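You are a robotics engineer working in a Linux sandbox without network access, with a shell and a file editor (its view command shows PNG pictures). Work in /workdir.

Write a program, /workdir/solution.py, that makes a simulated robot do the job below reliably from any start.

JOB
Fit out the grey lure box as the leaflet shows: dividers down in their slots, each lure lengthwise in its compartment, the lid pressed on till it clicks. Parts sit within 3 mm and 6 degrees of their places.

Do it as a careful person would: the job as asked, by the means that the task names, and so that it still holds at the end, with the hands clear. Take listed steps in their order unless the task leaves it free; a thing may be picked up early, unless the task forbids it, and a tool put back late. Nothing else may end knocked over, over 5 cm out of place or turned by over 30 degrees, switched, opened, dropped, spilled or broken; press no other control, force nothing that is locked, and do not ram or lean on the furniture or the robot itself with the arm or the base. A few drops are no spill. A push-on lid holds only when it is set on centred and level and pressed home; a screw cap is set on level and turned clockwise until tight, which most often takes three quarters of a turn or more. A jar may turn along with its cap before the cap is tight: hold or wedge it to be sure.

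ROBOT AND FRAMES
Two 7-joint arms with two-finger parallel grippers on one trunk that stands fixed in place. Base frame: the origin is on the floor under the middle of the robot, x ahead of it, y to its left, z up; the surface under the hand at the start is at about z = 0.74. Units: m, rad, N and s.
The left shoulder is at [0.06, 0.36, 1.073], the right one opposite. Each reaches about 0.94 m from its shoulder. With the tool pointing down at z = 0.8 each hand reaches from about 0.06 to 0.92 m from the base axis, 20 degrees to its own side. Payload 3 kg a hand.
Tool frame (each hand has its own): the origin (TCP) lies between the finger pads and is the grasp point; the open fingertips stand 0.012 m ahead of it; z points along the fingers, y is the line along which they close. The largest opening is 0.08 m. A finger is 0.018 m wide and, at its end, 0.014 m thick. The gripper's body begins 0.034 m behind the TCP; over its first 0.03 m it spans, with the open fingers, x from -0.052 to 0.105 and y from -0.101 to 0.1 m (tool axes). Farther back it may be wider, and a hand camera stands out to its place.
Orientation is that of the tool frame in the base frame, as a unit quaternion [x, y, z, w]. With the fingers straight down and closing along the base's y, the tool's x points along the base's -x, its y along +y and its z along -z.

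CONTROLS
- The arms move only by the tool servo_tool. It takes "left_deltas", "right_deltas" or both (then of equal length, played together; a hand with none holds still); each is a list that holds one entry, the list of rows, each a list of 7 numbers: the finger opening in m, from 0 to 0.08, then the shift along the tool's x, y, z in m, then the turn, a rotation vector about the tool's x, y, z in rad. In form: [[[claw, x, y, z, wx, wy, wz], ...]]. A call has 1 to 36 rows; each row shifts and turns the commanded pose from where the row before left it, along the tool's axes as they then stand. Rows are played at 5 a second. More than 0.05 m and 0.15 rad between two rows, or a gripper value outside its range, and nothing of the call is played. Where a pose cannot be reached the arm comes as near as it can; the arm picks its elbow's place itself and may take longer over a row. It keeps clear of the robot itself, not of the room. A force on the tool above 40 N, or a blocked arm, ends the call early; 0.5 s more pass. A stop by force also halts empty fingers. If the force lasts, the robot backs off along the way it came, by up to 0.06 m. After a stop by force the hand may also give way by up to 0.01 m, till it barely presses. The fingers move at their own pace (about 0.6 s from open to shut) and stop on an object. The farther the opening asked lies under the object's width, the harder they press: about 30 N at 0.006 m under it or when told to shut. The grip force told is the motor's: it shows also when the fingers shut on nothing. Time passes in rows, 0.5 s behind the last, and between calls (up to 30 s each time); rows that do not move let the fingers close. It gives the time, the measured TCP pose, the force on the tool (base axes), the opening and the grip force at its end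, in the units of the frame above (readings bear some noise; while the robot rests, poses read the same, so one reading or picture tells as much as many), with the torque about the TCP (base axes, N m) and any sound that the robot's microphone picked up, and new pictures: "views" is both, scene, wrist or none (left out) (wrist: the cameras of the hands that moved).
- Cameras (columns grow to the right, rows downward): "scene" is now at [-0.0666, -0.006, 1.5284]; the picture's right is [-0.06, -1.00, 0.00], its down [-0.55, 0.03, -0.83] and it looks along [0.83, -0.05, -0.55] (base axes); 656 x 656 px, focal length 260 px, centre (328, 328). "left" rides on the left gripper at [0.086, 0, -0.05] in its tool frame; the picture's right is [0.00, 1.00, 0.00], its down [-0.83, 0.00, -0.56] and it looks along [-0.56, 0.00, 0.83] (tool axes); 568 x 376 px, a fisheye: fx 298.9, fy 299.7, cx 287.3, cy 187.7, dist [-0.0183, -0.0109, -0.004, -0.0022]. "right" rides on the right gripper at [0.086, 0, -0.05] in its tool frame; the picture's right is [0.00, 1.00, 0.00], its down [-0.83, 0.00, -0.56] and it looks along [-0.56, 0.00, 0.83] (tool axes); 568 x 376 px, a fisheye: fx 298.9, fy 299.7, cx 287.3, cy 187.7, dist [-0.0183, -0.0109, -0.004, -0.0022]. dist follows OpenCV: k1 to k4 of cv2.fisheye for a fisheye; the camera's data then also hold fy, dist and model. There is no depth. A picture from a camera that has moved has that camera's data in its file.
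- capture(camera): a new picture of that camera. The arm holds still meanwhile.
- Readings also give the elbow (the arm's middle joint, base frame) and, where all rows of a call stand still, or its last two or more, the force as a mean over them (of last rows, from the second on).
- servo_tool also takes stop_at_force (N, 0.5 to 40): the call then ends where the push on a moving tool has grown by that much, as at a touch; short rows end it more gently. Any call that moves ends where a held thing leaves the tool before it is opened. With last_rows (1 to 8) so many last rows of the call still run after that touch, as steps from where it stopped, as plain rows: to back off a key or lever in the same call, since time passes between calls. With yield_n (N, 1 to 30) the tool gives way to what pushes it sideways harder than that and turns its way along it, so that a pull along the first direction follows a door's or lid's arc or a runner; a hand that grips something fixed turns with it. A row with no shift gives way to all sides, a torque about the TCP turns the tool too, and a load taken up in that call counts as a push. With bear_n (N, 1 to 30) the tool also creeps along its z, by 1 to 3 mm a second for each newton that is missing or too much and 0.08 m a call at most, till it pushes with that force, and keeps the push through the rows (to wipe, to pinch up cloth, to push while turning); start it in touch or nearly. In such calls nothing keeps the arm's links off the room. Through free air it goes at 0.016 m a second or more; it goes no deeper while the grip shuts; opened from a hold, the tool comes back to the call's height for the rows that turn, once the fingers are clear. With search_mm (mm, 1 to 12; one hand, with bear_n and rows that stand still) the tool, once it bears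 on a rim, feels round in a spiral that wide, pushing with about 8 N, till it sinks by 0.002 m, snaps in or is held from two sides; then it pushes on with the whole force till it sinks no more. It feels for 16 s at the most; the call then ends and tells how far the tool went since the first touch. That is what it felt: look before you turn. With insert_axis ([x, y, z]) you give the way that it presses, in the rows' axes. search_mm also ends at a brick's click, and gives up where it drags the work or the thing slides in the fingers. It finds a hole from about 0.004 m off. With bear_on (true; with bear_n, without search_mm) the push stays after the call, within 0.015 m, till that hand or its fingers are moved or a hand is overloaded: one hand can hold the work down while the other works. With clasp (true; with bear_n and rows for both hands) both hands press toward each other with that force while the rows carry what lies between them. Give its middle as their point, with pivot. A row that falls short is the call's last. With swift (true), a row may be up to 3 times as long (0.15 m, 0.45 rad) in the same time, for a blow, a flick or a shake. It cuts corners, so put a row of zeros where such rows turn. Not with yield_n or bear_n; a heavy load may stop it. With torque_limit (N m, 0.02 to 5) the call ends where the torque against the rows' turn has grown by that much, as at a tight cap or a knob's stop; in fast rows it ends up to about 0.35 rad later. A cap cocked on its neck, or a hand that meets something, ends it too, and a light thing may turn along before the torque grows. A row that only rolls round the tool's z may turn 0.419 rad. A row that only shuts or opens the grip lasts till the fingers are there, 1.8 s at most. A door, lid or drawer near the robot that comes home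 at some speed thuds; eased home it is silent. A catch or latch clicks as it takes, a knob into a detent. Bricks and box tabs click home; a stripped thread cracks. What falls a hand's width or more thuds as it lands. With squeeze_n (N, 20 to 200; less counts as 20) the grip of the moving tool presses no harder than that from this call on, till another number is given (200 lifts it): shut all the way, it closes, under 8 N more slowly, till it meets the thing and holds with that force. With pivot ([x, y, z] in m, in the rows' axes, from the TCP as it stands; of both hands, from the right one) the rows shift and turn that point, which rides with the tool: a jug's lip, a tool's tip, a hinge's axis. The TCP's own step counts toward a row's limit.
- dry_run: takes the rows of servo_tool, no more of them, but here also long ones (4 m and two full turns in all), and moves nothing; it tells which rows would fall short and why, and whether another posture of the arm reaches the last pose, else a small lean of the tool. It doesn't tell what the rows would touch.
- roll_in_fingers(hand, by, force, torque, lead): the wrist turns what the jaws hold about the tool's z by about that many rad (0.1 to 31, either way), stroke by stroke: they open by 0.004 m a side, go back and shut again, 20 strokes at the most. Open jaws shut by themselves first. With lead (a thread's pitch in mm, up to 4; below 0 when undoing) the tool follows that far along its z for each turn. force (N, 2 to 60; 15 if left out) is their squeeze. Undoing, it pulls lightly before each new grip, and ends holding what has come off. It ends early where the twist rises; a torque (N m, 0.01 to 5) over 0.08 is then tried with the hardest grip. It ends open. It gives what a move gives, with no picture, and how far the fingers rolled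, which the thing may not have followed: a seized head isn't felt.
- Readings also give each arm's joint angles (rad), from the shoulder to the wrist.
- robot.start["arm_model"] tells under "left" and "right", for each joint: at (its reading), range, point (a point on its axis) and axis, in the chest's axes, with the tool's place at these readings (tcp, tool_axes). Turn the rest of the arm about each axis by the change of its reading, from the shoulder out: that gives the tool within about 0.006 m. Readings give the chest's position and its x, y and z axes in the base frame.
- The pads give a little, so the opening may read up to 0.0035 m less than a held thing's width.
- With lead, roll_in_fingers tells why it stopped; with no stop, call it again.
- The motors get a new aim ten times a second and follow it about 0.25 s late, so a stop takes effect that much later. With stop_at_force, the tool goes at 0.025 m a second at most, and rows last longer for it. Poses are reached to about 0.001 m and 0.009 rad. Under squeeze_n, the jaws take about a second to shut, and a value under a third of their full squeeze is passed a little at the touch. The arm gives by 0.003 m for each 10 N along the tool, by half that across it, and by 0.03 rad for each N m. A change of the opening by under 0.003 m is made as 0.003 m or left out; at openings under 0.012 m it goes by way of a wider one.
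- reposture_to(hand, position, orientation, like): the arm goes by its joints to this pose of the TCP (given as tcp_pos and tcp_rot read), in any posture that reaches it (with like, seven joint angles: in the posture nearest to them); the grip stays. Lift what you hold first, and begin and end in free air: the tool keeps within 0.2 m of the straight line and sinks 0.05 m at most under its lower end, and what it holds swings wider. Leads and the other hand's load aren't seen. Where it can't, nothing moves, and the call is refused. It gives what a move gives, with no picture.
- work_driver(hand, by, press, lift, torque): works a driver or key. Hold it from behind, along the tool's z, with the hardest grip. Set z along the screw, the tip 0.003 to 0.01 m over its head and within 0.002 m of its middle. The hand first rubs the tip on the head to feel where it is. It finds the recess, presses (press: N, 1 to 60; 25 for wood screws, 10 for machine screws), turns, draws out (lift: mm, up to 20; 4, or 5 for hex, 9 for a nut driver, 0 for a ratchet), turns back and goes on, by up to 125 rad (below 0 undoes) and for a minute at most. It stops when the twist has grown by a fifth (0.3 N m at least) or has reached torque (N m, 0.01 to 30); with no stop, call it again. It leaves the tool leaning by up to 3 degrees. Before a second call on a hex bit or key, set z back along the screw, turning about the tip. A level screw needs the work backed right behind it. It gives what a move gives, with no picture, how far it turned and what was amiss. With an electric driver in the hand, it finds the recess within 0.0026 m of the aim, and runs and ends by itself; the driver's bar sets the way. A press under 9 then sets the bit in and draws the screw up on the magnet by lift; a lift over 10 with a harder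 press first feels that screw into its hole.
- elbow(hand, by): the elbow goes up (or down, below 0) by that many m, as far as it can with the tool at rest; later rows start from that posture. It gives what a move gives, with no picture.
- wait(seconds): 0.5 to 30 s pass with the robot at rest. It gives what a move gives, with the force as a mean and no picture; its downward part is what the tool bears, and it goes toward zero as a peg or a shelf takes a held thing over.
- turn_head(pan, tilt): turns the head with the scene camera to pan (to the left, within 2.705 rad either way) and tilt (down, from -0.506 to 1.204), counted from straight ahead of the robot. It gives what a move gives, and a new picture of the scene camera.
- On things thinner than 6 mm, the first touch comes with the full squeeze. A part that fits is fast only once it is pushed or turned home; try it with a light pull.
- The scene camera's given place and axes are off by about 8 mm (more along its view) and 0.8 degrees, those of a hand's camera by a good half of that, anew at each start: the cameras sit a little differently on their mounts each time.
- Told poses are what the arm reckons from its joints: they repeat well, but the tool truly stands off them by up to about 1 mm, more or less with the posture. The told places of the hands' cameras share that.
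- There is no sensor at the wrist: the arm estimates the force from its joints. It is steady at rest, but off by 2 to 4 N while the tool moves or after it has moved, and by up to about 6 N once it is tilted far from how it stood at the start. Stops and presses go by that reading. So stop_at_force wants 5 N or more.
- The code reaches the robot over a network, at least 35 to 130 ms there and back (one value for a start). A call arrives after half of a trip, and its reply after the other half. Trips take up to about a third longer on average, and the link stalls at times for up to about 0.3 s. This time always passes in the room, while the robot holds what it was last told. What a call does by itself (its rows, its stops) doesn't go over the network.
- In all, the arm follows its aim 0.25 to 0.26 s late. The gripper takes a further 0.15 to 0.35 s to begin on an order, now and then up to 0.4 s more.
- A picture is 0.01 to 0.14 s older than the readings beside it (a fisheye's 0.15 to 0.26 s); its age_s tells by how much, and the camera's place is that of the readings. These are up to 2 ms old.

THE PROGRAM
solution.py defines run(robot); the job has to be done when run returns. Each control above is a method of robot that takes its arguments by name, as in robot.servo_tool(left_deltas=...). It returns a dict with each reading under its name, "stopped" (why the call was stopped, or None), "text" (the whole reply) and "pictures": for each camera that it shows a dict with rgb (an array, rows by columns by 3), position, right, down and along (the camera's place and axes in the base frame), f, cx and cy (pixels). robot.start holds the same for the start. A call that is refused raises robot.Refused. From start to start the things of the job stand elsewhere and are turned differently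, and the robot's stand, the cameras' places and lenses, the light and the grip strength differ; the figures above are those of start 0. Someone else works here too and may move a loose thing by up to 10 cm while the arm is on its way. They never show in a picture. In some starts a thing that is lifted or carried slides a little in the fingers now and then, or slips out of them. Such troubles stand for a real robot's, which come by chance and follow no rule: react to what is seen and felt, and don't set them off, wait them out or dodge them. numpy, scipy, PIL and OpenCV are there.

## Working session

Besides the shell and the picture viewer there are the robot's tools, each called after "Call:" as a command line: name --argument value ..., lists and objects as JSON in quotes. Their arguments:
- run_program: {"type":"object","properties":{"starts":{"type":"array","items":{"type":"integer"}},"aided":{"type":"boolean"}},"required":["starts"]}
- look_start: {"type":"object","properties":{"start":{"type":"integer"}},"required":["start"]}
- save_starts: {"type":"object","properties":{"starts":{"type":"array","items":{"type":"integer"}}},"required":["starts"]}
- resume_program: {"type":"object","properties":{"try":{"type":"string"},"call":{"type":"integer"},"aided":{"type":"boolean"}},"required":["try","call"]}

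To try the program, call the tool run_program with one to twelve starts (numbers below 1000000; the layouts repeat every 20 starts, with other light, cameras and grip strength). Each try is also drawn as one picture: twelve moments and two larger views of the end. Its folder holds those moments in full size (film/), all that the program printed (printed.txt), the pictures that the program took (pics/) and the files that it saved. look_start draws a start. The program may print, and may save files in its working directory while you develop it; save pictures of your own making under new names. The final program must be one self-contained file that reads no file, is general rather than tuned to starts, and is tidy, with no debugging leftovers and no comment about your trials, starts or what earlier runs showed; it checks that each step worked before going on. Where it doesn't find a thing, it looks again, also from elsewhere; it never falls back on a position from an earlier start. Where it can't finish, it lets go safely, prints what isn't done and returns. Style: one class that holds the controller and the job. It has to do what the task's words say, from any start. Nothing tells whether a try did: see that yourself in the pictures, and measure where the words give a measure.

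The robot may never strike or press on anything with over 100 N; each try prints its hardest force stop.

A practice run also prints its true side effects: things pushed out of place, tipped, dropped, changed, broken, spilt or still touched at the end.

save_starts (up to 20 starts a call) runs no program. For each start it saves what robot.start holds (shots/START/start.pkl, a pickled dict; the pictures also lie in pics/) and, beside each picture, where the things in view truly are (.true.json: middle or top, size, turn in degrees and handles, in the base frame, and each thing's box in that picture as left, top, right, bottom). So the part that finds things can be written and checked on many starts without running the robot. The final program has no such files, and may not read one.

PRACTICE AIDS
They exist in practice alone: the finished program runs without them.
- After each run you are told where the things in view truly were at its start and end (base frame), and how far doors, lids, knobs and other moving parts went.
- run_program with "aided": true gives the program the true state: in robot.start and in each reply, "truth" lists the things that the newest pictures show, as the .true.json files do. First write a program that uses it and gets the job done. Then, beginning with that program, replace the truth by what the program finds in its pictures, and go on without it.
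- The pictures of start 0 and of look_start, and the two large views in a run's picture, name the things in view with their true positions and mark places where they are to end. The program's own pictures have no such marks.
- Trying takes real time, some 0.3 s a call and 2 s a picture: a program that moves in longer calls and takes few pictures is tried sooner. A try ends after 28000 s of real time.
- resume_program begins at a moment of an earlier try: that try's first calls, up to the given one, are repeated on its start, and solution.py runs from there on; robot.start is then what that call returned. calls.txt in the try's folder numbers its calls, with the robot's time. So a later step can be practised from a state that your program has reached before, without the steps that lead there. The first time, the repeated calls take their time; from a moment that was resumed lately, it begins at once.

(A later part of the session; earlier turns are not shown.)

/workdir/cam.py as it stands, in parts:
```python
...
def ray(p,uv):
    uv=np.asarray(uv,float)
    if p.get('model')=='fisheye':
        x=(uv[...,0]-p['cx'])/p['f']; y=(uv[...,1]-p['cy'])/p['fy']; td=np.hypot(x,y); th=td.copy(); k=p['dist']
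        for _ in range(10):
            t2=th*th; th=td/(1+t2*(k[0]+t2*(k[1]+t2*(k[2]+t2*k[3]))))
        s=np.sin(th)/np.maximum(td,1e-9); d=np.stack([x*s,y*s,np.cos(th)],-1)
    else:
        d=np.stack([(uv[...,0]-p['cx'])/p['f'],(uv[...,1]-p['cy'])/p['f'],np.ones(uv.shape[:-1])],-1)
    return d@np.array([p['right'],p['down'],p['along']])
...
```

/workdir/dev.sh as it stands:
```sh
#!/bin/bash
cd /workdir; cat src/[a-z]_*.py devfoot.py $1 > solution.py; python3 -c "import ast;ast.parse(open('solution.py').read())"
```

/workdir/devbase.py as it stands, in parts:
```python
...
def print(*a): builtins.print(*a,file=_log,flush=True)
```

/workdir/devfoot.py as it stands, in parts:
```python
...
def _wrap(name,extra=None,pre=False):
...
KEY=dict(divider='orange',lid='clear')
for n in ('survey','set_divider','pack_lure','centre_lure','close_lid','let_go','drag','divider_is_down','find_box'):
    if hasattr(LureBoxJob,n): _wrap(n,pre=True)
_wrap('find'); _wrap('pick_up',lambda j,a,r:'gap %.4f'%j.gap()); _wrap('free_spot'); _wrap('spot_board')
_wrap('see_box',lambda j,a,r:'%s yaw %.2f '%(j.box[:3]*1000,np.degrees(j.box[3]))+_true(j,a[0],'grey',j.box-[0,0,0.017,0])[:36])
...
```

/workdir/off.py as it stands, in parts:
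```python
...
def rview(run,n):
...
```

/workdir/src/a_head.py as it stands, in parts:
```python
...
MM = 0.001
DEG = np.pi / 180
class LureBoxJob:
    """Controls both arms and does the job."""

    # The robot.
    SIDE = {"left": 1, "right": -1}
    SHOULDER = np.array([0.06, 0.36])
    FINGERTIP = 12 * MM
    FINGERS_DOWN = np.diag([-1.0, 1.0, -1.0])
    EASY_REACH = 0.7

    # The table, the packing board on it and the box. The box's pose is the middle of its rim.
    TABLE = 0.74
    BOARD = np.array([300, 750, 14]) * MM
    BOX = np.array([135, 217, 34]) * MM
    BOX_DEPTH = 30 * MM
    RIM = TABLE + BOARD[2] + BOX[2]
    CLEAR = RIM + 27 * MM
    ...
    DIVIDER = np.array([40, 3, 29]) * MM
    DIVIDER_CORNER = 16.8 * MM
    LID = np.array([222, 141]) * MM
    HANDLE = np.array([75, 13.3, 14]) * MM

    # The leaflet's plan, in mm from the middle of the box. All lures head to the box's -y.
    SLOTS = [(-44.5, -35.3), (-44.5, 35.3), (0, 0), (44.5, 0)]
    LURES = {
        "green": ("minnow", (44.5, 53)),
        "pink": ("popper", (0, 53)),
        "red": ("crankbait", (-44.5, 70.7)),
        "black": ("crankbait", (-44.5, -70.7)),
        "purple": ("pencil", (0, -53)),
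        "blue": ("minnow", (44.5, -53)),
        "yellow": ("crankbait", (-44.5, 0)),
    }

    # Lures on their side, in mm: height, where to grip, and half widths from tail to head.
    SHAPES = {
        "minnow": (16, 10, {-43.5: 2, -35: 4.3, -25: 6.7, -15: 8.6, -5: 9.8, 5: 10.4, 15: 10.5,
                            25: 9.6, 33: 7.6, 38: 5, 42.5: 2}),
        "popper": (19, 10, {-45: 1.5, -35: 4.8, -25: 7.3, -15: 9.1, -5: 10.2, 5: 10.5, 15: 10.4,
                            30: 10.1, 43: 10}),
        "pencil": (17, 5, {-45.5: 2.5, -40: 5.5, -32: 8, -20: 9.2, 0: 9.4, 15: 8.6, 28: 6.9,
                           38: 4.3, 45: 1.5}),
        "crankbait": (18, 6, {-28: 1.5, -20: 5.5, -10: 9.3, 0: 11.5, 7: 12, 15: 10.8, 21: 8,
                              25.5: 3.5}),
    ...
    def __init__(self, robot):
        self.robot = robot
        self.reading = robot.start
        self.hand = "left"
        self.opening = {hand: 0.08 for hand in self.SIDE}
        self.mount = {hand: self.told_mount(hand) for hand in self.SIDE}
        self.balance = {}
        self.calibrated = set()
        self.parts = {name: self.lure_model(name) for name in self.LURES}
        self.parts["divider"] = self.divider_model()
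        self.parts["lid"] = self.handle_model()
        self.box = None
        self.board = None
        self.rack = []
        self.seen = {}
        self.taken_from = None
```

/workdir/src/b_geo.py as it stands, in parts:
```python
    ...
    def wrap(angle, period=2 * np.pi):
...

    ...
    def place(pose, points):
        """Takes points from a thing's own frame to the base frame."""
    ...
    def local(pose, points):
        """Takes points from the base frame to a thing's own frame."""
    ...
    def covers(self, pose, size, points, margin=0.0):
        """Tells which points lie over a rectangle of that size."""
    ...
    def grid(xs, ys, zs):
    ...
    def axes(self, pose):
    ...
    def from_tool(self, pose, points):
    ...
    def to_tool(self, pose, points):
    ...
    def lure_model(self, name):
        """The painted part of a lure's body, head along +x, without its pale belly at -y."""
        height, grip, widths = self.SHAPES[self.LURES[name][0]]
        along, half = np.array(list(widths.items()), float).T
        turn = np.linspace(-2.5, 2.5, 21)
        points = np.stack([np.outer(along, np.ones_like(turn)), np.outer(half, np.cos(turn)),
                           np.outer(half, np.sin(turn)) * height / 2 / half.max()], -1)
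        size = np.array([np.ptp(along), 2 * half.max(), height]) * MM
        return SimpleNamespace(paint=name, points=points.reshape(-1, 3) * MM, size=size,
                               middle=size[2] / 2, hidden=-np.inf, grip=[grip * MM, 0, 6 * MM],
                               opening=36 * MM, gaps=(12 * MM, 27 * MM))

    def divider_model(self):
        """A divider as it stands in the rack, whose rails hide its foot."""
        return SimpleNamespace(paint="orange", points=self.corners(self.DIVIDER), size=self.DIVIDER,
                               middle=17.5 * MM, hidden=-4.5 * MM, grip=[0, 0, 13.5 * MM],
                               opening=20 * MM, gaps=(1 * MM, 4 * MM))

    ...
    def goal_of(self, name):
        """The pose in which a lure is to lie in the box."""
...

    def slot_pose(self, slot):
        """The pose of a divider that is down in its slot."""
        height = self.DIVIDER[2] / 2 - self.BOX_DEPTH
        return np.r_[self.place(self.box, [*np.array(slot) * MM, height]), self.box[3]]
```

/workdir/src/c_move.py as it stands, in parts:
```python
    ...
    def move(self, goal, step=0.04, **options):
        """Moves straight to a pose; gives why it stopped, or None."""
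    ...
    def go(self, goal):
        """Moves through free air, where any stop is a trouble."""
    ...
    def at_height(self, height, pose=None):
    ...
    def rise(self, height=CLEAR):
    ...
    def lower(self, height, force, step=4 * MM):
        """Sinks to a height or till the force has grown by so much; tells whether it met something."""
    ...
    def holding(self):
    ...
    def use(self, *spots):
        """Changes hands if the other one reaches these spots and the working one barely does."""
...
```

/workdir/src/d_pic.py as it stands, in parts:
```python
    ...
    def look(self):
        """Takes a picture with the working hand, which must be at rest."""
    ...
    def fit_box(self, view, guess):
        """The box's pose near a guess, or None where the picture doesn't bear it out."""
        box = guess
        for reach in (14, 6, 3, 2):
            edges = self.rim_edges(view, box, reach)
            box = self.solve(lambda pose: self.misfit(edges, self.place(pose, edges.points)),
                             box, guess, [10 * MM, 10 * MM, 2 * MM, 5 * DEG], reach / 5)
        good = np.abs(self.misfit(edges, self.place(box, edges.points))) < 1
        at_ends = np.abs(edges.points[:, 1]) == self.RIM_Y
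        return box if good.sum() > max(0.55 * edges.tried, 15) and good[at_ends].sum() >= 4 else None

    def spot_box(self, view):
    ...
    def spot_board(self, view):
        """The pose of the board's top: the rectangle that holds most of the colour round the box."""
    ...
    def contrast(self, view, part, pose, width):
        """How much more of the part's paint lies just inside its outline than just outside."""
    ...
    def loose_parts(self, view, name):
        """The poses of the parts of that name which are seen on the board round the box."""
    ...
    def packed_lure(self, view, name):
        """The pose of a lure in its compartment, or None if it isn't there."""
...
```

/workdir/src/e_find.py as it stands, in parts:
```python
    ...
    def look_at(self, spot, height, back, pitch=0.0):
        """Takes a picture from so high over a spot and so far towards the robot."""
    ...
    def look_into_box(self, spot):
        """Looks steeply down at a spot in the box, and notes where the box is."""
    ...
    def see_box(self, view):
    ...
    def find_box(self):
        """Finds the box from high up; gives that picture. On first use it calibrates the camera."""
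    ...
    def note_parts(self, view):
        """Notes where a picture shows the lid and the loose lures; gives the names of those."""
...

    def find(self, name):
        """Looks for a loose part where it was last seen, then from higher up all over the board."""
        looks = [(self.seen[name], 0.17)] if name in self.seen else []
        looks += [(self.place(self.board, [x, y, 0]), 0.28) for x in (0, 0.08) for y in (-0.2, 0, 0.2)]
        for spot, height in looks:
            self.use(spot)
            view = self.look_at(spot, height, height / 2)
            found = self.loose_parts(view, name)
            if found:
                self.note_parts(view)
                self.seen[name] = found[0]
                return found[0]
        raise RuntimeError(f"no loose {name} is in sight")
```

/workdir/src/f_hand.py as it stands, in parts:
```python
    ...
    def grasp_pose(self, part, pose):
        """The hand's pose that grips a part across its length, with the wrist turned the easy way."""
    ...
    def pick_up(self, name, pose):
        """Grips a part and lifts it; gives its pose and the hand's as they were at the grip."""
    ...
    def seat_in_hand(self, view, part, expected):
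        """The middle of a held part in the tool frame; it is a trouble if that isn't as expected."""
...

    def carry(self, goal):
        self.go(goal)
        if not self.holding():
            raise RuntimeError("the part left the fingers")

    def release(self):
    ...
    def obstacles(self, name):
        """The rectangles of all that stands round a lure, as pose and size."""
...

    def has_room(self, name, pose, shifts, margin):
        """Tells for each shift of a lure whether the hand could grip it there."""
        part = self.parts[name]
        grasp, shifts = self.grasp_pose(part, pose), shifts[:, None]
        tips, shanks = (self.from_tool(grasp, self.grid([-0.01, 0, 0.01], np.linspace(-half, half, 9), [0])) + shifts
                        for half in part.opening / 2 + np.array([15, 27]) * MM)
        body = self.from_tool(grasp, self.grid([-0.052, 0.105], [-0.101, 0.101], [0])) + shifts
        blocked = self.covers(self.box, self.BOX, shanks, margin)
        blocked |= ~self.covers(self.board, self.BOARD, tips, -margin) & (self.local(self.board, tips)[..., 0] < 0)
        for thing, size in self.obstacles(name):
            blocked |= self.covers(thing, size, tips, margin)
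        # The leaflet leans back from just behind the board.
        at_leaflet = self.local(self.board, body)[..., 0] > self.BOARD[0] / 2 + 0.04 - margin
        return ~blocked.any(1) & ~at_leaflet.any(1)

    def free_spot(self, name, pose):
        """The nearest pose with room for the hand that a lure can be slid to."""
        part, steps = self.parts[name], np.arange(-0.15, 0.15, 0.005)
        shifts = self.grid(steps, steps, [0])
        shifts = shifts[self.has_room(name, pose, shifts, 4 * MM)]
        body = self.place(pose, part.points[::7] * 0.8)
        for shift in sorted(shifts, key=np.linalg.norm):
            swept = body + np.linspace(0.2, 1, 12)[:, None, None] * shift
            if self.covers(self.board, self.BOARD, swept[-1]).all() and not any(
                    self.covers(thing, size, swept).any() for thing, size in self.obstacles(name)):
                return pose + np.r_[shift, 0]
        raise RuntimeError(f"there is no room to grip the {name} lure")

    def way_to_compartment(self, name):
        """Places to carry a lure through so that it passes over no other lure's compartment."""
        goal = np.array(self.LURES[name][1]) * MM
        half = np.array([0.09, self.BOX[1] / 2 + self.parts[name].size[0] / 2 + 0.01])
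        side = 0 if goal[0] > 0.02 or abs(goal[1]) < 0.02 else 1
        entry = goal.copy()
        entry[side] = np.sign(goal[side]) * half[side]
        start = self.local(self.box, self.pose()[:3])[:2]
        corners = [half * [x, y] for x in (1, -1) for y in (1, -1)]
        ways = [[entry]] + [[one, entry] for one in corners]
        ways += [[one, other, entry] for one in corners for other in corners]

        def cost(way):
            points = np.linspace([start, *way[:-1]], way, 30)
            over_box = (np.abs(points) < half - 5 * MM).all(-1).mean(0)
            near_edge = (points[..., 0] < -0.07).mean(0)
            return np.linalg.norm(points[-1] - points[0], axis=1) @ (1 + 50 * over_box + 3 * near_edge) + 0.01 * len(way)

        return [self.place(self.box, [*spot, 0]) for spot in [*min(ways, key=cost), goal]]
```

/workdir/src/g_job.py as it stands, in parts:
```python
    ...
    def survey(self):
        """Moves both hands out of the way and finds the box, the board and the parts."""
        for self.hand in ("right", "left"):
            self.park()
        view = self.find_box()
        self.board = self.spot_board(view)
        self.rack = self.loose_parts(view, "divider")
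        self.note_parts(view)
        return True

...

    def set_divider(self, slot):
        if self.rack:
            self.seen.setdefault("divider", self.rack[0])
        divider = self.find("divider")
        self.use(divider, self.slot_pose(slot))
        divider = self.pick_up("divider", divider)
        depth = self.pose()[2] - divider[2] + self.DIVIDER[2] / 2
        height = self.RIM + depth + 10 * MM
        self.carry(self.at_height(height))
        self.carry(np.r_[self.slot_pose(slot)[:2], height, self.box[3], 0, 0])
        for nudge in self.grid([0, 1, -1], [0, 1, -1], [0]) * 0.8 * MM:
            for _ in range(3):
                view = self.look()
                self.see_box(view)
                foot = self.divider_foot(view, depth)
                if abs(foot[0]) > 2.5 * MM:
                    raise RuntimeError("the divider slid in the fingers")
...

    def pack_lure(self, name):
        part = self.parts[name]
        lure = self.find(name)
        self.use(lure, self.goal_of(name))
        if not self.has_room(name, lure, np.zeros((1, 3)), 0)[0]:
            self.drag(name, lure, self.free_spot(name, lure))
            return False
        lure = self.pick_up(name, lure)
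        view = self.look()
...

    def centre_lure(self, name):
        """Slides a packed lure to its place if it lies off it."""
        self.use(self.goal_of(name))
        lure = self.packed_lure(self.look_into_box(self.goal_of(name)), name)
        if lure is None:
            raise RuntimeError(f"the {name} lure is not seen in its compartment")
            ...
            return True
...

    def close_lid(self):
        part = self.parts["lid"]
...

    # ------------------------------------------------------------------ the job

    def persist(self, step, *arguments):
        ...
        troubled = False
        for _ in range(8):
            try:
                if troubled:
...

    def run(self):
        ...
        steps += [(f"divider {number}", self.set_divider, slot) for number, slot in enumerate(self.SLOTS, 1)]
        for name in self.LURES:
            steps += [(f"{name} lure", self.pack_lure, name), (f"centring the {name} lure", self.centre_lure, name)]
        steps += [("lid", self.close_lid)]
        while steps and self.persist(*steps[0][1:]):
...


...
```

```bash
cd /workdir && python3 - <<'E'
import re
def sub(f,a,b,n=1):
    s=open('src/'+f).read(); assert s.count(a)>=1,(f,a); open('src/'+f,'w').write(s.replace(a,b) if n==0 else s.replace(a,b,n))
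sub('a_head.py','EASY_REACH = 0.7','EASY_REACH = 0.74')
sub('a_head.py','''        self.taken_from = None
''','''        self.taken_from = None
        self.box_home = None
''')
sub('b_geo.py','grip=[grip * MM, 0, 6 * MM],','grip=[grip * MM, 0, self.FINGERTIP + MM - size[2] / 2],')
sub('b_geo.py','grip=[0, 0, 13.5 * MM]','grip=[0, 0, 11.5 * MM]')
sub('b_geo.py','''    def slot_pose(self, slot):
        """The pose of a divider that is down in its slot."""
        height = self.DIVIDER[2] / 2 - self.BOX_DEPTH
        return np.r_[self.place(self.box, [*np.array(slot) * MM, height]), self.box[3]]
''','''    def slot_pose(self, slot, box=None):
        """The pose of a divider that is down in its slot."""
        box = self.box if box is None else box
        height = self.DIVIDER[2] / 2 - self.BOX_DEPTH
        return np.r_[self.place(box, [*np.array(slot) * MM, height]), box[3]]
''')
sub('d_pic.py','''        at_ends = np.abs(edges.points[:, 1]) == self.RIM_Y
        return box if good.sum() > max(0.55 * edges.tried, 15) and good[at_ends].sum() >= 4 else None
''','''        ends_fit = good[np.abs(edges.points[:, 1]) == self.RIM_Y].sum() >= 4 or any(
            self.contrast(view, self.parts["divider"], self.slot_pose(slot, box), 8) > 0.3 for slot in self.SLOTS)
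        return box if ends_fit and good.sum() > max(0.55 * edges.tried, 15) else None
''')
s=open('src/e_find.py').read()
s=s[:s.index('    def find(self, name):')]+'''    def look_closely(self, name):
        """Looks steeply down at the place where a loose part was last seen; gives its pose or None."""
        for _ in range(3):
            spot = self.seen[name]
            self.use(spot)
            view = self.look_at(spot, 0.17, 0.06, 8 * DEG)
            self.note_parts(view)
            found = self.loose_parts(view, name)
            if not found:
                return None
            self.seen[name] = min(found, key=lambda pose: np.linalg.norm((pose - spot)[:2]))
            if np.linalg.norm((self.seen[name] - spot)[:2]) < 0.05:
                return self.seen[name]
        return None

    def find(self, name):
        """Looks for a loose part where it was last seen, then from higher up all over the board."""
        if name in self.seen and self.look_closely(name) is not None:
            return self.seen[name]
        for spot in self.place(self.board, self.grid([0, 0.1], [0, -0.22, 0.22], [0])):
            self.use(spot)
            for pose in self.loose_parts(self.look_at(spot, 0.28, 0.12), name)[:2]:
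                self.seen[name] = pose
                if self.look_closely(name) is not None:
                    return self.seen[name]
        raise RuntimeError(f"no loose {name} is in sight")
'''
open('src/e_find.py','w').write(s)

s=open('src/f_hand.py').read()
a=s.index('    def free_spot(self'); b=s.index('    def way_to_compartment')
s=s[:a]+'''    def push(self, contact, way, opening):
        """Pushes a thing along a level way with the sides of both fingers, whose tips touch it at a point."""
        ahead = way / np.linalg.norm(way)
        start = np.r_[contact - ahead * 13 * MM, self.wrap(np.arctan2(way[1], way[0]), np.pi), 0, 0]
        start[2] += self.FINGERTIP
        self.opening[self.hand] = opening
        self.go(self.at_height(self.CLEAR + 0.02, start))
        self.go(self.at_height(self.CLEAR, start))
        if self.lower(start[2], 6, 15 * MM):
            raise RuntimeError("the fingers met something before a push")
        self.move(self.pose() + np.r_[way + ahead * 4 * MM, 0, 0, 0], 5 * MM, stop_at_force=15)
        self.go(self.pose() - np.r_[ahead * 3 * MM, 0, 0, 0])
        self.rise()

    def freeing_push(self, name, pose):
        """The shortest push that brings a lure to where the hand has room for it, or None."""
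        part, things, pushes = self.parts[name], self.obstacles(name), []
        body = self.place(pose, part.points[::7] * 0.8)
        for ahead in np.array([[0, 1, 0], [0, -1, 0], [1, 0, 0], [-1, 0, 0]]):
            opening = part.size[0] / 4 * abs(ahead[1])
            contact = -ahead * part.size / 2 + [0, 0, 2 * MM - part.middle]
            width = np.linspace(-1, 1, 7)[:, None, None] * ahead[[1, 0, 2]] * (opening / 2 + 0.02)
            fingers = self.place(pose, contact + width - np.array([[2], [13], [24]]) * MM * ahead)
            if any(self.covers(thing, size, fingers).any() for thing, size in things):
                continue
            for length in np.arange(10, 100, 5) * MM:
                way = self.place(pose, ahead * length) - pose[:3]
                if not self.covers(self.board, self.BOARD, body + way).all() or any(
                        self.covers(thing, size, body + way).any() for thing, size in things):
                    break
                if self.has_room(name, pose + np.r_[way, 0], 4 * MM):
                    cost = length * (1 + 2 * abs(ahead[0]))
                    pushes.append((cost, self.place(pose, contact), way * min(1, 0.12 / cost), opening))
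                    break
        return min(pushes, key=lambda push: push[0]) if pushes else None

    def make_room(self, name, pose):
        """Pushes a lure clear of what stands round it, or else the box a little away from the lure."""
        push = self.freeing_push(name, pose)
        beyond = self.local(self.box, pose[:3])[:2]
        clearance = np.abs(beyond) - self.BOX[:2] / 2
        if clearance.max() < 45 * MM and (push is None or push[0] > 0.1):
            outward = np.eye(3)[clearance.argmax()] * np.sign(beyond[clearance.argmax()])
            way = self.box[:3] - self.place(self.box, outward * min(50 * MM - clearance.max(), 30 * MM))
            if np.linalg.norm(self.box[:3] + way - self.box_home[:3]) < 35 * MM:
                self.push(self.place(self.box, outward * self.BOX / 2 - [0, 0, 10 * MM]), way, 0.08)
                self.find_box()
                return
        if push is None:
            raise RuntimeError(f"there is no room to grip the {name} lure")
        self.push(*push[1:])
        self.seen[name] = pose + np.r_[push[2], 0]

'''+s[b:]
a=s.index('    def has_room(self'); b=s.index('    def push(self')
s=s[:a]+'''    def has_room(self, name, pose, margin=0.0):
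        """Tells whether the hand could grip a lure in that pose."""
        part = self.parts[name]
        grasp = self.grasp_pose(part, pose)
        tips, shanks = (self.from_tool(grasp, self.grid([-0.01, 0, 0.01], np.linspace(-half, half, 9), [0]))
                        for half in part.opening / 2 + np.array([15, 27]) * MM)
        body = self.from_tool(grasp, self.grid([-0.052, 0.105], [-0.101, 0.101], [0]))
        # The board has a lip on its near edge, and the leaflet leans back from just behind its far edge.
        return not (self.local(self.board, tips)[:, 0].min() < margin - self.BOARD[0] / 2
                    or self.local(self.board, body)[:, 0].max() > self.BOARD[0] / 2 + 0.04 - margin
                    or self.covers(self.box, self.BOX, shanks, margin).any()
                    or any(self.covers(thing, size, tips, margin).any() for thing, size in self.obstacles(name)))

'''+s[b:]
s=s.replace('''    def carry(self, goal):
        self.go(goal)
        if not self.holding():
            raise RuntimeError("the part left the fingers")
''','''    def carry(self, name, goal):
        """Moves a held part; if it gets lost, it is next looked for under the hand."""
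        stop = self.move(goal)
        if not self.holding():
            self.seen[name][:2] = self.pose()[:2]
            raise RuntimeError(f"the {name} left the fingers")
        if stop:
            raise RuntimeError(stop)
''')
s=s.replace('half = np.array([0.09, self','half = np.array([0.11, self').replace('''        entry[side] = np.sign(goal[side]) * half[side]
''','''        entry[side] = max(np.sign(goal[side]) * half[side], -0.09 if side == 0 else -1)
''').replace('corners = [half * [x, y] for x in (1, -1) for y in (1, -1)]','corners = [np.array([x, y]) for x in (half[0], -0.09) for y in (half[1], -half[1])]').replace('over_box = (np.abs(points) < half - 5 * MM).all(-1).mean(0)','over_box = (np.abs(points - [0.01, 0]) < half - [15 * MM, 5 * MM]).all(-1).mean(0)')
open('src/f_hand.py','w').write(s)

s=open('src/g_job.py').read()
s=s.replace('''        self.board = self.spot_board(view)
''','''        self.box_home = self.box
        self.board = self.spot_board(view)
''')
a=s.index('    def set_divider'); b=s.index('    def pack_lure')
s=s[:a]+s[a:b].replace('self.carry(','self.carry("divider", ')+s[b:]
a=s.index('    def pack_lure'); b=s.index('    def centre_lure')
s=s[:a]+'''    def is_packed(self, name):
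        self.use(self.goal_of(name))
        return self.packed_lure(self.look_into_box(self.goal_of(name)), name) is not None

    def pack_lure(self, name):
        part = self.parts[name]
        if name in self.seen and self.covers(self.box, self.BOX, self.seen[name][:3], 0.05) and self.is_packed(name):
            return True
        lure = self.find(name)
        if not self.has_room(name, lure):
            self.make_room(name, lure)
            return False
        self.use(lure, self.goal_of(name))
        lure = self.pick_up(name, lure)
        view = self.look()
        gripped = np.r_[self.to_tool(view.pose, lure[:3]), np.round((lure[3] - view.pose[3]) / np.pi) * np.pi]
        before, share = self.seat_in_hand(view, part, gripped)
        if share < 0.25 or abs(before[0] - gripped[0]) > 6 * MM:
            raise RuntimeError(f"the {name} lure lies badly between the fingers")
        way = 1 if np.cos(gripped[3]) < 0 else -1
        self.carry(name, self.at_height(self.CLEAR))
        for spot in self.way_to_compartment(name):
            goal = np.r_[spot[:2], self.CLEAR, self.box[3] + way * np.pi / 2, 0, 0]
            goal[:2] -= (self.axes(goal) @ gripped[:3])[:2]
            self.carry(name, goal)
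        view = self.look()
        self.see_box(view)
        now, share = self.seat_in_hand(view, part, before)
        held = (gripped + now - before)[:3] * [1, 0, 1]
        drop = np.r_[self.place(self.goal_of(name), [-4 * MM, 0, 0])[:2], self.box[2] + 14.5 * MM,
                     self.box[3] + way * np.pi / 2, way * 6 * DEG, 0]
        drop[:2] -= (self.axes(drop) @ held)[:2]
        self.move(drop, 5 * MM, stop_at_force=6)
        self.release()
        self.rise()
        self.seen[name] = self.goal_of(name)
        return self.is_packed(name)

'''+s[b:]
a=s.index('    def close_lid'); b=s.index('    # ------------------------------------------------------------------ the job')
s=s[:a]+s[a:b].replace('self.carry(','self.carry("lid", ')+s[b:]
s=s.replace('''        for name in self.LURES:
            steps += [(f"{name} lure", self.pack_lure, name), (f"centring the {name} lure", self.centre_lure, name)]
''','''        steps += [(f"{name} lure", self.pack_lure, name) for name in self.LURES]
        steps += [(f"centring the {name} lure", self.centre_lure, name) for name in self.LURES]
''').replace('for _ in range(8):\n            try','for _ in range(10):\n            try')
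open('src/g_job.py','w').write(s)
sub('a_head.py','''        "green": ("minnow", (44.5, 53)),
        "pink": ("popper", (0, 53)),
        "red": ("crankbait", (-44.5, 70.7)),
        "black": ("crankbait", (-44.5, -70.7)),
        "purple": ("pencil", (0, -53)),
        "blue": ("minnow", (44.5, -53)),
''','''        "purple": ("pencil", (0, -53)),
        "blue": ("minnow", (44.5, -53)),
        "black": ("crankbait", (-44.5, -70.7)),
        "green": ("minnow", (44.5, 53)),
        "pink": ("popper", (0, 53)),
        "red": ("crankbait", (-44.5, 70.7)),
''')
s=open('devfoot.py').read()
s=s.replace("'find_box'):","'find_box','push','make_room'):").replace("_wrap('free_spot')","_wrap('freeing_push')")
open('devfoot.py','w').write(s)
E
cat > t24.py <<'E'
from off import *
for n in (15,19,24,29,33,43):
    j,v=rview('020_start0',n)
    print(n,[ [round(j.contrast(v,j.parts['divider'],j.slot_pose(s)+[0,dy,0,0],8),2) for s in j.SLOTS] for dy in (0,0.004,0.01,-0.004,-0.01,0.03)])
E
python3 t24.py; ./dev.sh
```

```text
15 [[np.float64(0.62), np.float64(0.0), np.float64(0.0), np.float64(0.0)], [np.float64(0.04), np.float64(0.0), np.float64(0.0), np.float64(0.0)], [np.float64(-0.02), np.float64(0.0), np.float64(0.0), np.float64(0.0)], [np.float64(-0.21), np.float64(0.0), np.float64(0.0), np.float64(0.0)], [np.float64(-0.0), np.float64(0.0), np.float64(0.0), np.float64(0.0)], [np.float64(0.0), np.float64(0.0), np.float64(0.0), np.float64(0.0)]]
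19 [[np.float64(0.31), np.float64(0.63), np.float64(0.0), np.float32(0.0)], [np.float64(-0.22), np.float64(0.04), np.float64(0.0), np.float32(0.0)], [np.float64(0.0), np.float64(-0.01), np.float64(0.0), np.float32(0.0)], [np.float64(0.23), np.float64(-0.2), np.float64(0.0), np.float64(0.0)], [np.float64(-0.01), np.float64(0.0), np.float64(0.0), np.float64(0.0)], [np.float64(0.0), np.float64(0.0), np.float64(0.0), np.float32(0.0)]]
24 [[np.float64(0.61), np.float64(0.58), np.float64(0.64), np.float64(-0.02)], [np.float64(0.0), np.float64(0.14), np.float64(0.07), np.float64(-0.0)], [np.float64(0.0), np.float64(0.05), np.float64(-0.02), np.float64(0.0)], [np.float64(-0.27), np.float64(0.1), np.float64(-0.21), np.float64(-0.0)], [np.float64(0.0), np.float64(-0.15), np.float64(0.0), np.float64(0.0)], [np.float64(0.0), np.float64(0.0), np.float64(0.0), np.float64(0.0)]]
29 [[np.float32(0.0), np.float32(0.02), np.float64(0.39), np.float64(0.49)], [np.float32(0.0), np.float32(0.02), np.float64(0.26), np.float64(0.18)], [np.float32(0.0), np.float32(0.0), np.float64(-0.02), np.float64(-0.02)], [np.float32(0.0), np.float32(0.0), np.float64(-0.24), np.float64(-0.21)], [np.float32(0.0), np.float32(0.0), np.float64(0.0), np.float64(0.0)], [np.float32(0.0), np.float32(0.0), np.float64(0.0), np.float64(0.0)]]
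33 [[np.float64(0.15), np.float64(0.42), np.float64(0.45), np.float64(0.56)], [np.float64(-0.04), np.float64(0.23), np.float64(0.07), np.float64(0.07)], [np.float64(0.0), np.float64(-0.0), np.float64(-0.02), np.float64(-0.0)], [np.float64(-0.1), np.float64(0.11), np.float64(-0.12), np.float64(-0.2)], [np.float32(0.0), np.float64(-0.08), np.float64(-0.09), np.float64(-0.07)], [np.float64(0.0), np.float64(0.0), np.float64(0.0), np.float64(0.0)]]
43 [[np.float64(0.27), np.float64(0.44), np.float64(0.63), np.float64(0.54)], [np.float64(-0.04), np.float64(0.19), np.float64(0.08), np.float64(0.02)], [np.float64(0.0), np.float64(0.0), np.float64(-0.01), np.float64(-0.02)], [np.float64(-0.12), np.float64(0.07), np.float64(-0.2), np.float64(-0.19)], [np.float64(0.0), np.float64(-0.1), np.float64(-0.08), np.float64(-0.01)], [np.float64(0.0), np.float64(0.0), np.float64(0.0), np.float64(0.0)]]
```

Call:
run_program --starts '[0,5,6]' --aided true

```text
start 0: the program ran to its end; ended at 453 s after 327 calls; force stops 0; side effects: none; picture: runs/024_start0/film.png
truly, at the start (base frame, m): orange divider middle [0.558, -0.215, 0.771], turned -90.0 degrees; orange divider middle [0.558, -0.257, 0.771], turned -90.0 degrees; orange divider middle [0.558, -0.299, 0.771], turned -90.0 degrees; orange divider middle [0.558, -0.341, 0.771], turned -90.0 degrees; green minnow lure middle [0.68, -0.245, 0.762], turned -76.0 degrees; blue minnow lure middle [0.755, 0.01, 0.762], turned -76.0 degrees; pink popper lure middle [0.625, -0.245, 0.763], turned -88.0 degrees; purple pencil lure middle [0.755, -0.12, 0.762], turned -76.0 degrees; red crankbait lure middle [0.625, -0.355, 0.763], turned -81.0 degrees; yellow crankbait lure middle [0.775, 0.12,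 0.763], turned -81.0 degrees; black crankbait lure middle [0.735, -0.245, 0.763], turned -81.0 degrees; clear lid middle [0.625, 0.223, 0.767], turned 61.0 degrees; grey lure box middle [0.625, -0.05, 0.771], turned -90.0 degrees; lure packing board middle [0.67, -0.05, 0.753], turned -90.0 degrees
truly, at the end (base frame, m): orange divider middle [0.625, -0.049, 0.772], turned -90.0 degrees; orange divider middle [0.581, -0.015, 0.772], turned -90.0 degrees; orange divider middle [0.581, -0.085, 0.772], turned -90.0 degrees; orange divider middle [0.67, -0.05, 0.772], turned -90.0 degrees; green minnow lure middle [0.67, 0.004, 0.766], turned -77.0 degrees; blue minnow lure middle [0.67, -0.101, 0.766], turned -77.0 degrees; pink popper lure middle [0.626, 0.005, 0.767], turned -89.0 degrees; purple pencil lure middle [0.626, -0.1, 0.766], turned -77.0 degrees; red crankbait lure middle [0.581, 0.023, 0.767], turned -80.0 degrees; yellow crankbait lure middle [0.581, -0.049, 0.767], turned -80.0 degrees; black crankbait lure middle [0.581, -0.121, 0.767], turned -82.0 degrees; clear lid middle [0.625, -0.05, 0.794], turned 90.0 degrees
The box is fitted out.

start 5: the program ran to its end; ended at 162 s after 135 calls; force stops 0; side effects: none; picture: runs/024_start5/film.png
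truly, at the start (base frame, m): orange divider middle [0.408, -0.015, 0.771], turned -90.0 degrees; orange divider middle [0.408, -0.057, 0.771], turned -90.0 degrees; orange divider middle [0.408, -0.099, 0.771], turned -90.0 degrees; orange divider middle [0.408, -0.141, 0.771], turned -90.0 degrees; green minnow lure middle [0.53, -0.045, 0.762], turned -73.0 degrees; blue minnow lure middle [0.605, 0.21, 0.762], turned -73.0 degrees; pink popper lure middle [0.475, -0.045, 0.763], turned -88.0 degrees; purple pencil lure middle [0.605, 0.08, 0.762], turned -73.0 degrees; red crankbait lure middle [0.475, -0.155, 0.763], turned -79.0 degrees; yellow crankbait lure middle [0.625, 0.32, 0.763], turned -79.0 degrees; black crankbait lure middle [0.585, -0.045, 0.763], turned -79.0 degrees; clear lid middle [0.435, 0.463, 0.767], turned 114.0 degrees; grey lure box middle [0.475, 0.15, 0.771], turned -90.0 degrees; lure packing board middle [0.52, 0.15, 0.753], turned -90.0 degrees; lure box leaflet middle [0.8, 0.119, 0.873], turned -85.0 degrees
truly, at the end (base frame, m): orange divider middle [0.474, 0.148, 0.772], turned -90.0 degrees; orange divider middle [0.43, 0.183, 0.772], turned -91.0 degrees; orange divider middle [0.43, 0.113, 0.772], turned -90.0 degrees; orange divider middle [0.518, 0.147, 0.772], turned -91.0 degrees; green minnow lure middle [0.53, -0.045, 0.762], turned -74.0 degrees; blue minnow lure middle [0.605, 0.21, 0.762], turned -74.0 degrees; pink popper lure middle [0.475, -0.045, 0.763], turned -88.0 degrees; purple pencil lure middle [0.605, 0.08, 0.762], turned -73.0 degrees; red crankbait lure middle [0.475, -0.155, 0.763], turned -79.0 degrees; yellow crankbait lure middle [0.625, 0.32, 0.763], turned -79.0 degrees; black crankbait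 lure middle [0.585, -0.045, 0.763], turned -79.0 degrees; clear lid middle [0.435, 0.463, 0.767], turned 114.0 degrees; grey lure box middle [0.474, 0.148, 0.771], turned -90.0 degrees
Trouble: there is no room to grip the purple lure
Trouble: there is no room to grip the purple lure
Trouble: there is no room to grip the purple lure
Trouble: there is no room to grip the purple lure
Trouble: there is no room to grip the purple lure
Trouble: there is no room to grip the purple lure
Trouble: there is no room to grip the purple lure
Trouble: there is no room to grip the purple lure
Trouble: there is no room to grip the purple lure
Trouble: there is no room to grip the purple lure
Not done: purple lure, blue lure, black lure, green lure, pink lure, red lure, yellow lure, centring the purple lure, centring the blue lure, centring the black lure, centring the green lure, centring the pink lure, centring the red lure, centring the yellow lure, lid

start 6: the program ran to its end; ended at 159 s after 131 calls; force stops 0; side effects: none; picture: runs/024_start6/film.png
truly, at the start (base frame, m): orange divider middle [0.408, -0.165, 0.771], turned -90.0 degrees; orange divider middle [0.408, -0.207, 0.771], turned -90.0 degrees; orange divider middle [0.408, -0.249, 0.771], turned -90.0 degrees; orange divider middle [0.408, -0.291, 0.771], turned -90.0 degrees; green minnow lure middle [0.53, -0.195, 0.762], turned -76.0 degrees; blue minnow lure middle [0.605, 0.06, 0.762], turned -76.0 degrees; pink popper lure middle [0.475, -0.195, 0.763], turned -88.0 degrees; purple pencil lure middle [0.605, -0.07, 0.762], turned -76.0 degrees; red crankbait lure middle [0.475, -0.305, 0.763], turned -81.0 degrees; yellow crankbait lure middle [0.625, 0.17, 0.763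], turned -81.0 degrees; black crankbait lure middle [0.585, -0.195, 0.763], turned -81.0 degrees; clear lid middle [0.48, 0.252, 0.767], turned -90.0 degrees; lure box leaflet middle [0.795, 0.017, 0.873], turned -88.0 degrees; lure packing board middle [0.52, 0.0, 0.753], turned -90.0 degrees; grey lure box middle [0.475, 0.0, 0.771], turned -90.0 degrees
truly, at the end (base frame, m): orange divider middle [0.519, 0.0, 0.772], turned -90.0 degrees; orange divider middle [0.432, -0.035, 0.772], turned -90.0 degrees; orange divider middle [0.432, 0.035, 0.772], turned -90.0 degrees; orange divider middle [0.476, 0.0, 0.772], turned -90.0 degrees; green minnow lure middle [0.53, -0.195, 0.762], turned -77.0 degrees; blue minnow lure middle [0.605, 0.06, 0.762], turned -77.0 degrees; pink popper lure middle [0.475, -0.195, 0.763], turned -88.0 degrees; purple pencil lure middle [0.605, -0.07, 0.762], turned -77.0 degrees; red crankbait lure middle [0.475, -0.305, 0.763], turned -82.0 degrees; yellow crankbait lure middle [0.625, 0.17, 0.763], turned -82.0 degrees; black crankbait lure middle [0.585, -0.195, 0.763], turned -82.0 degrees; clear lid middle [0.48, 0.252, 0.767], turned -90.0 degrees
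Trouble: there is no room to grip the purple lure
Trouble: there is no room to grip the purple lure
Trouble: there is no room to grip the purple lure
Trouble: there is no room to grip the purple lure
Trouble: there is no room to grip the purple lure
Trouble: there is no room to grip the purple lure
Trouble: there is no room to grip the purple lure
Trouble: there is no room to grip the purple lure
Trouble: there is no room to grip the purple lure
Trouble: there is no room to grip the purple lure
Not done: purple lure, blue lure, black lure, green lure, pink lure, red lure, yellow lure, centring the purple lure, centring the blue lure, centring the black lure, centring the green lure, centring the pink lure, centring the red lure, centring the yellow lure, lid
```

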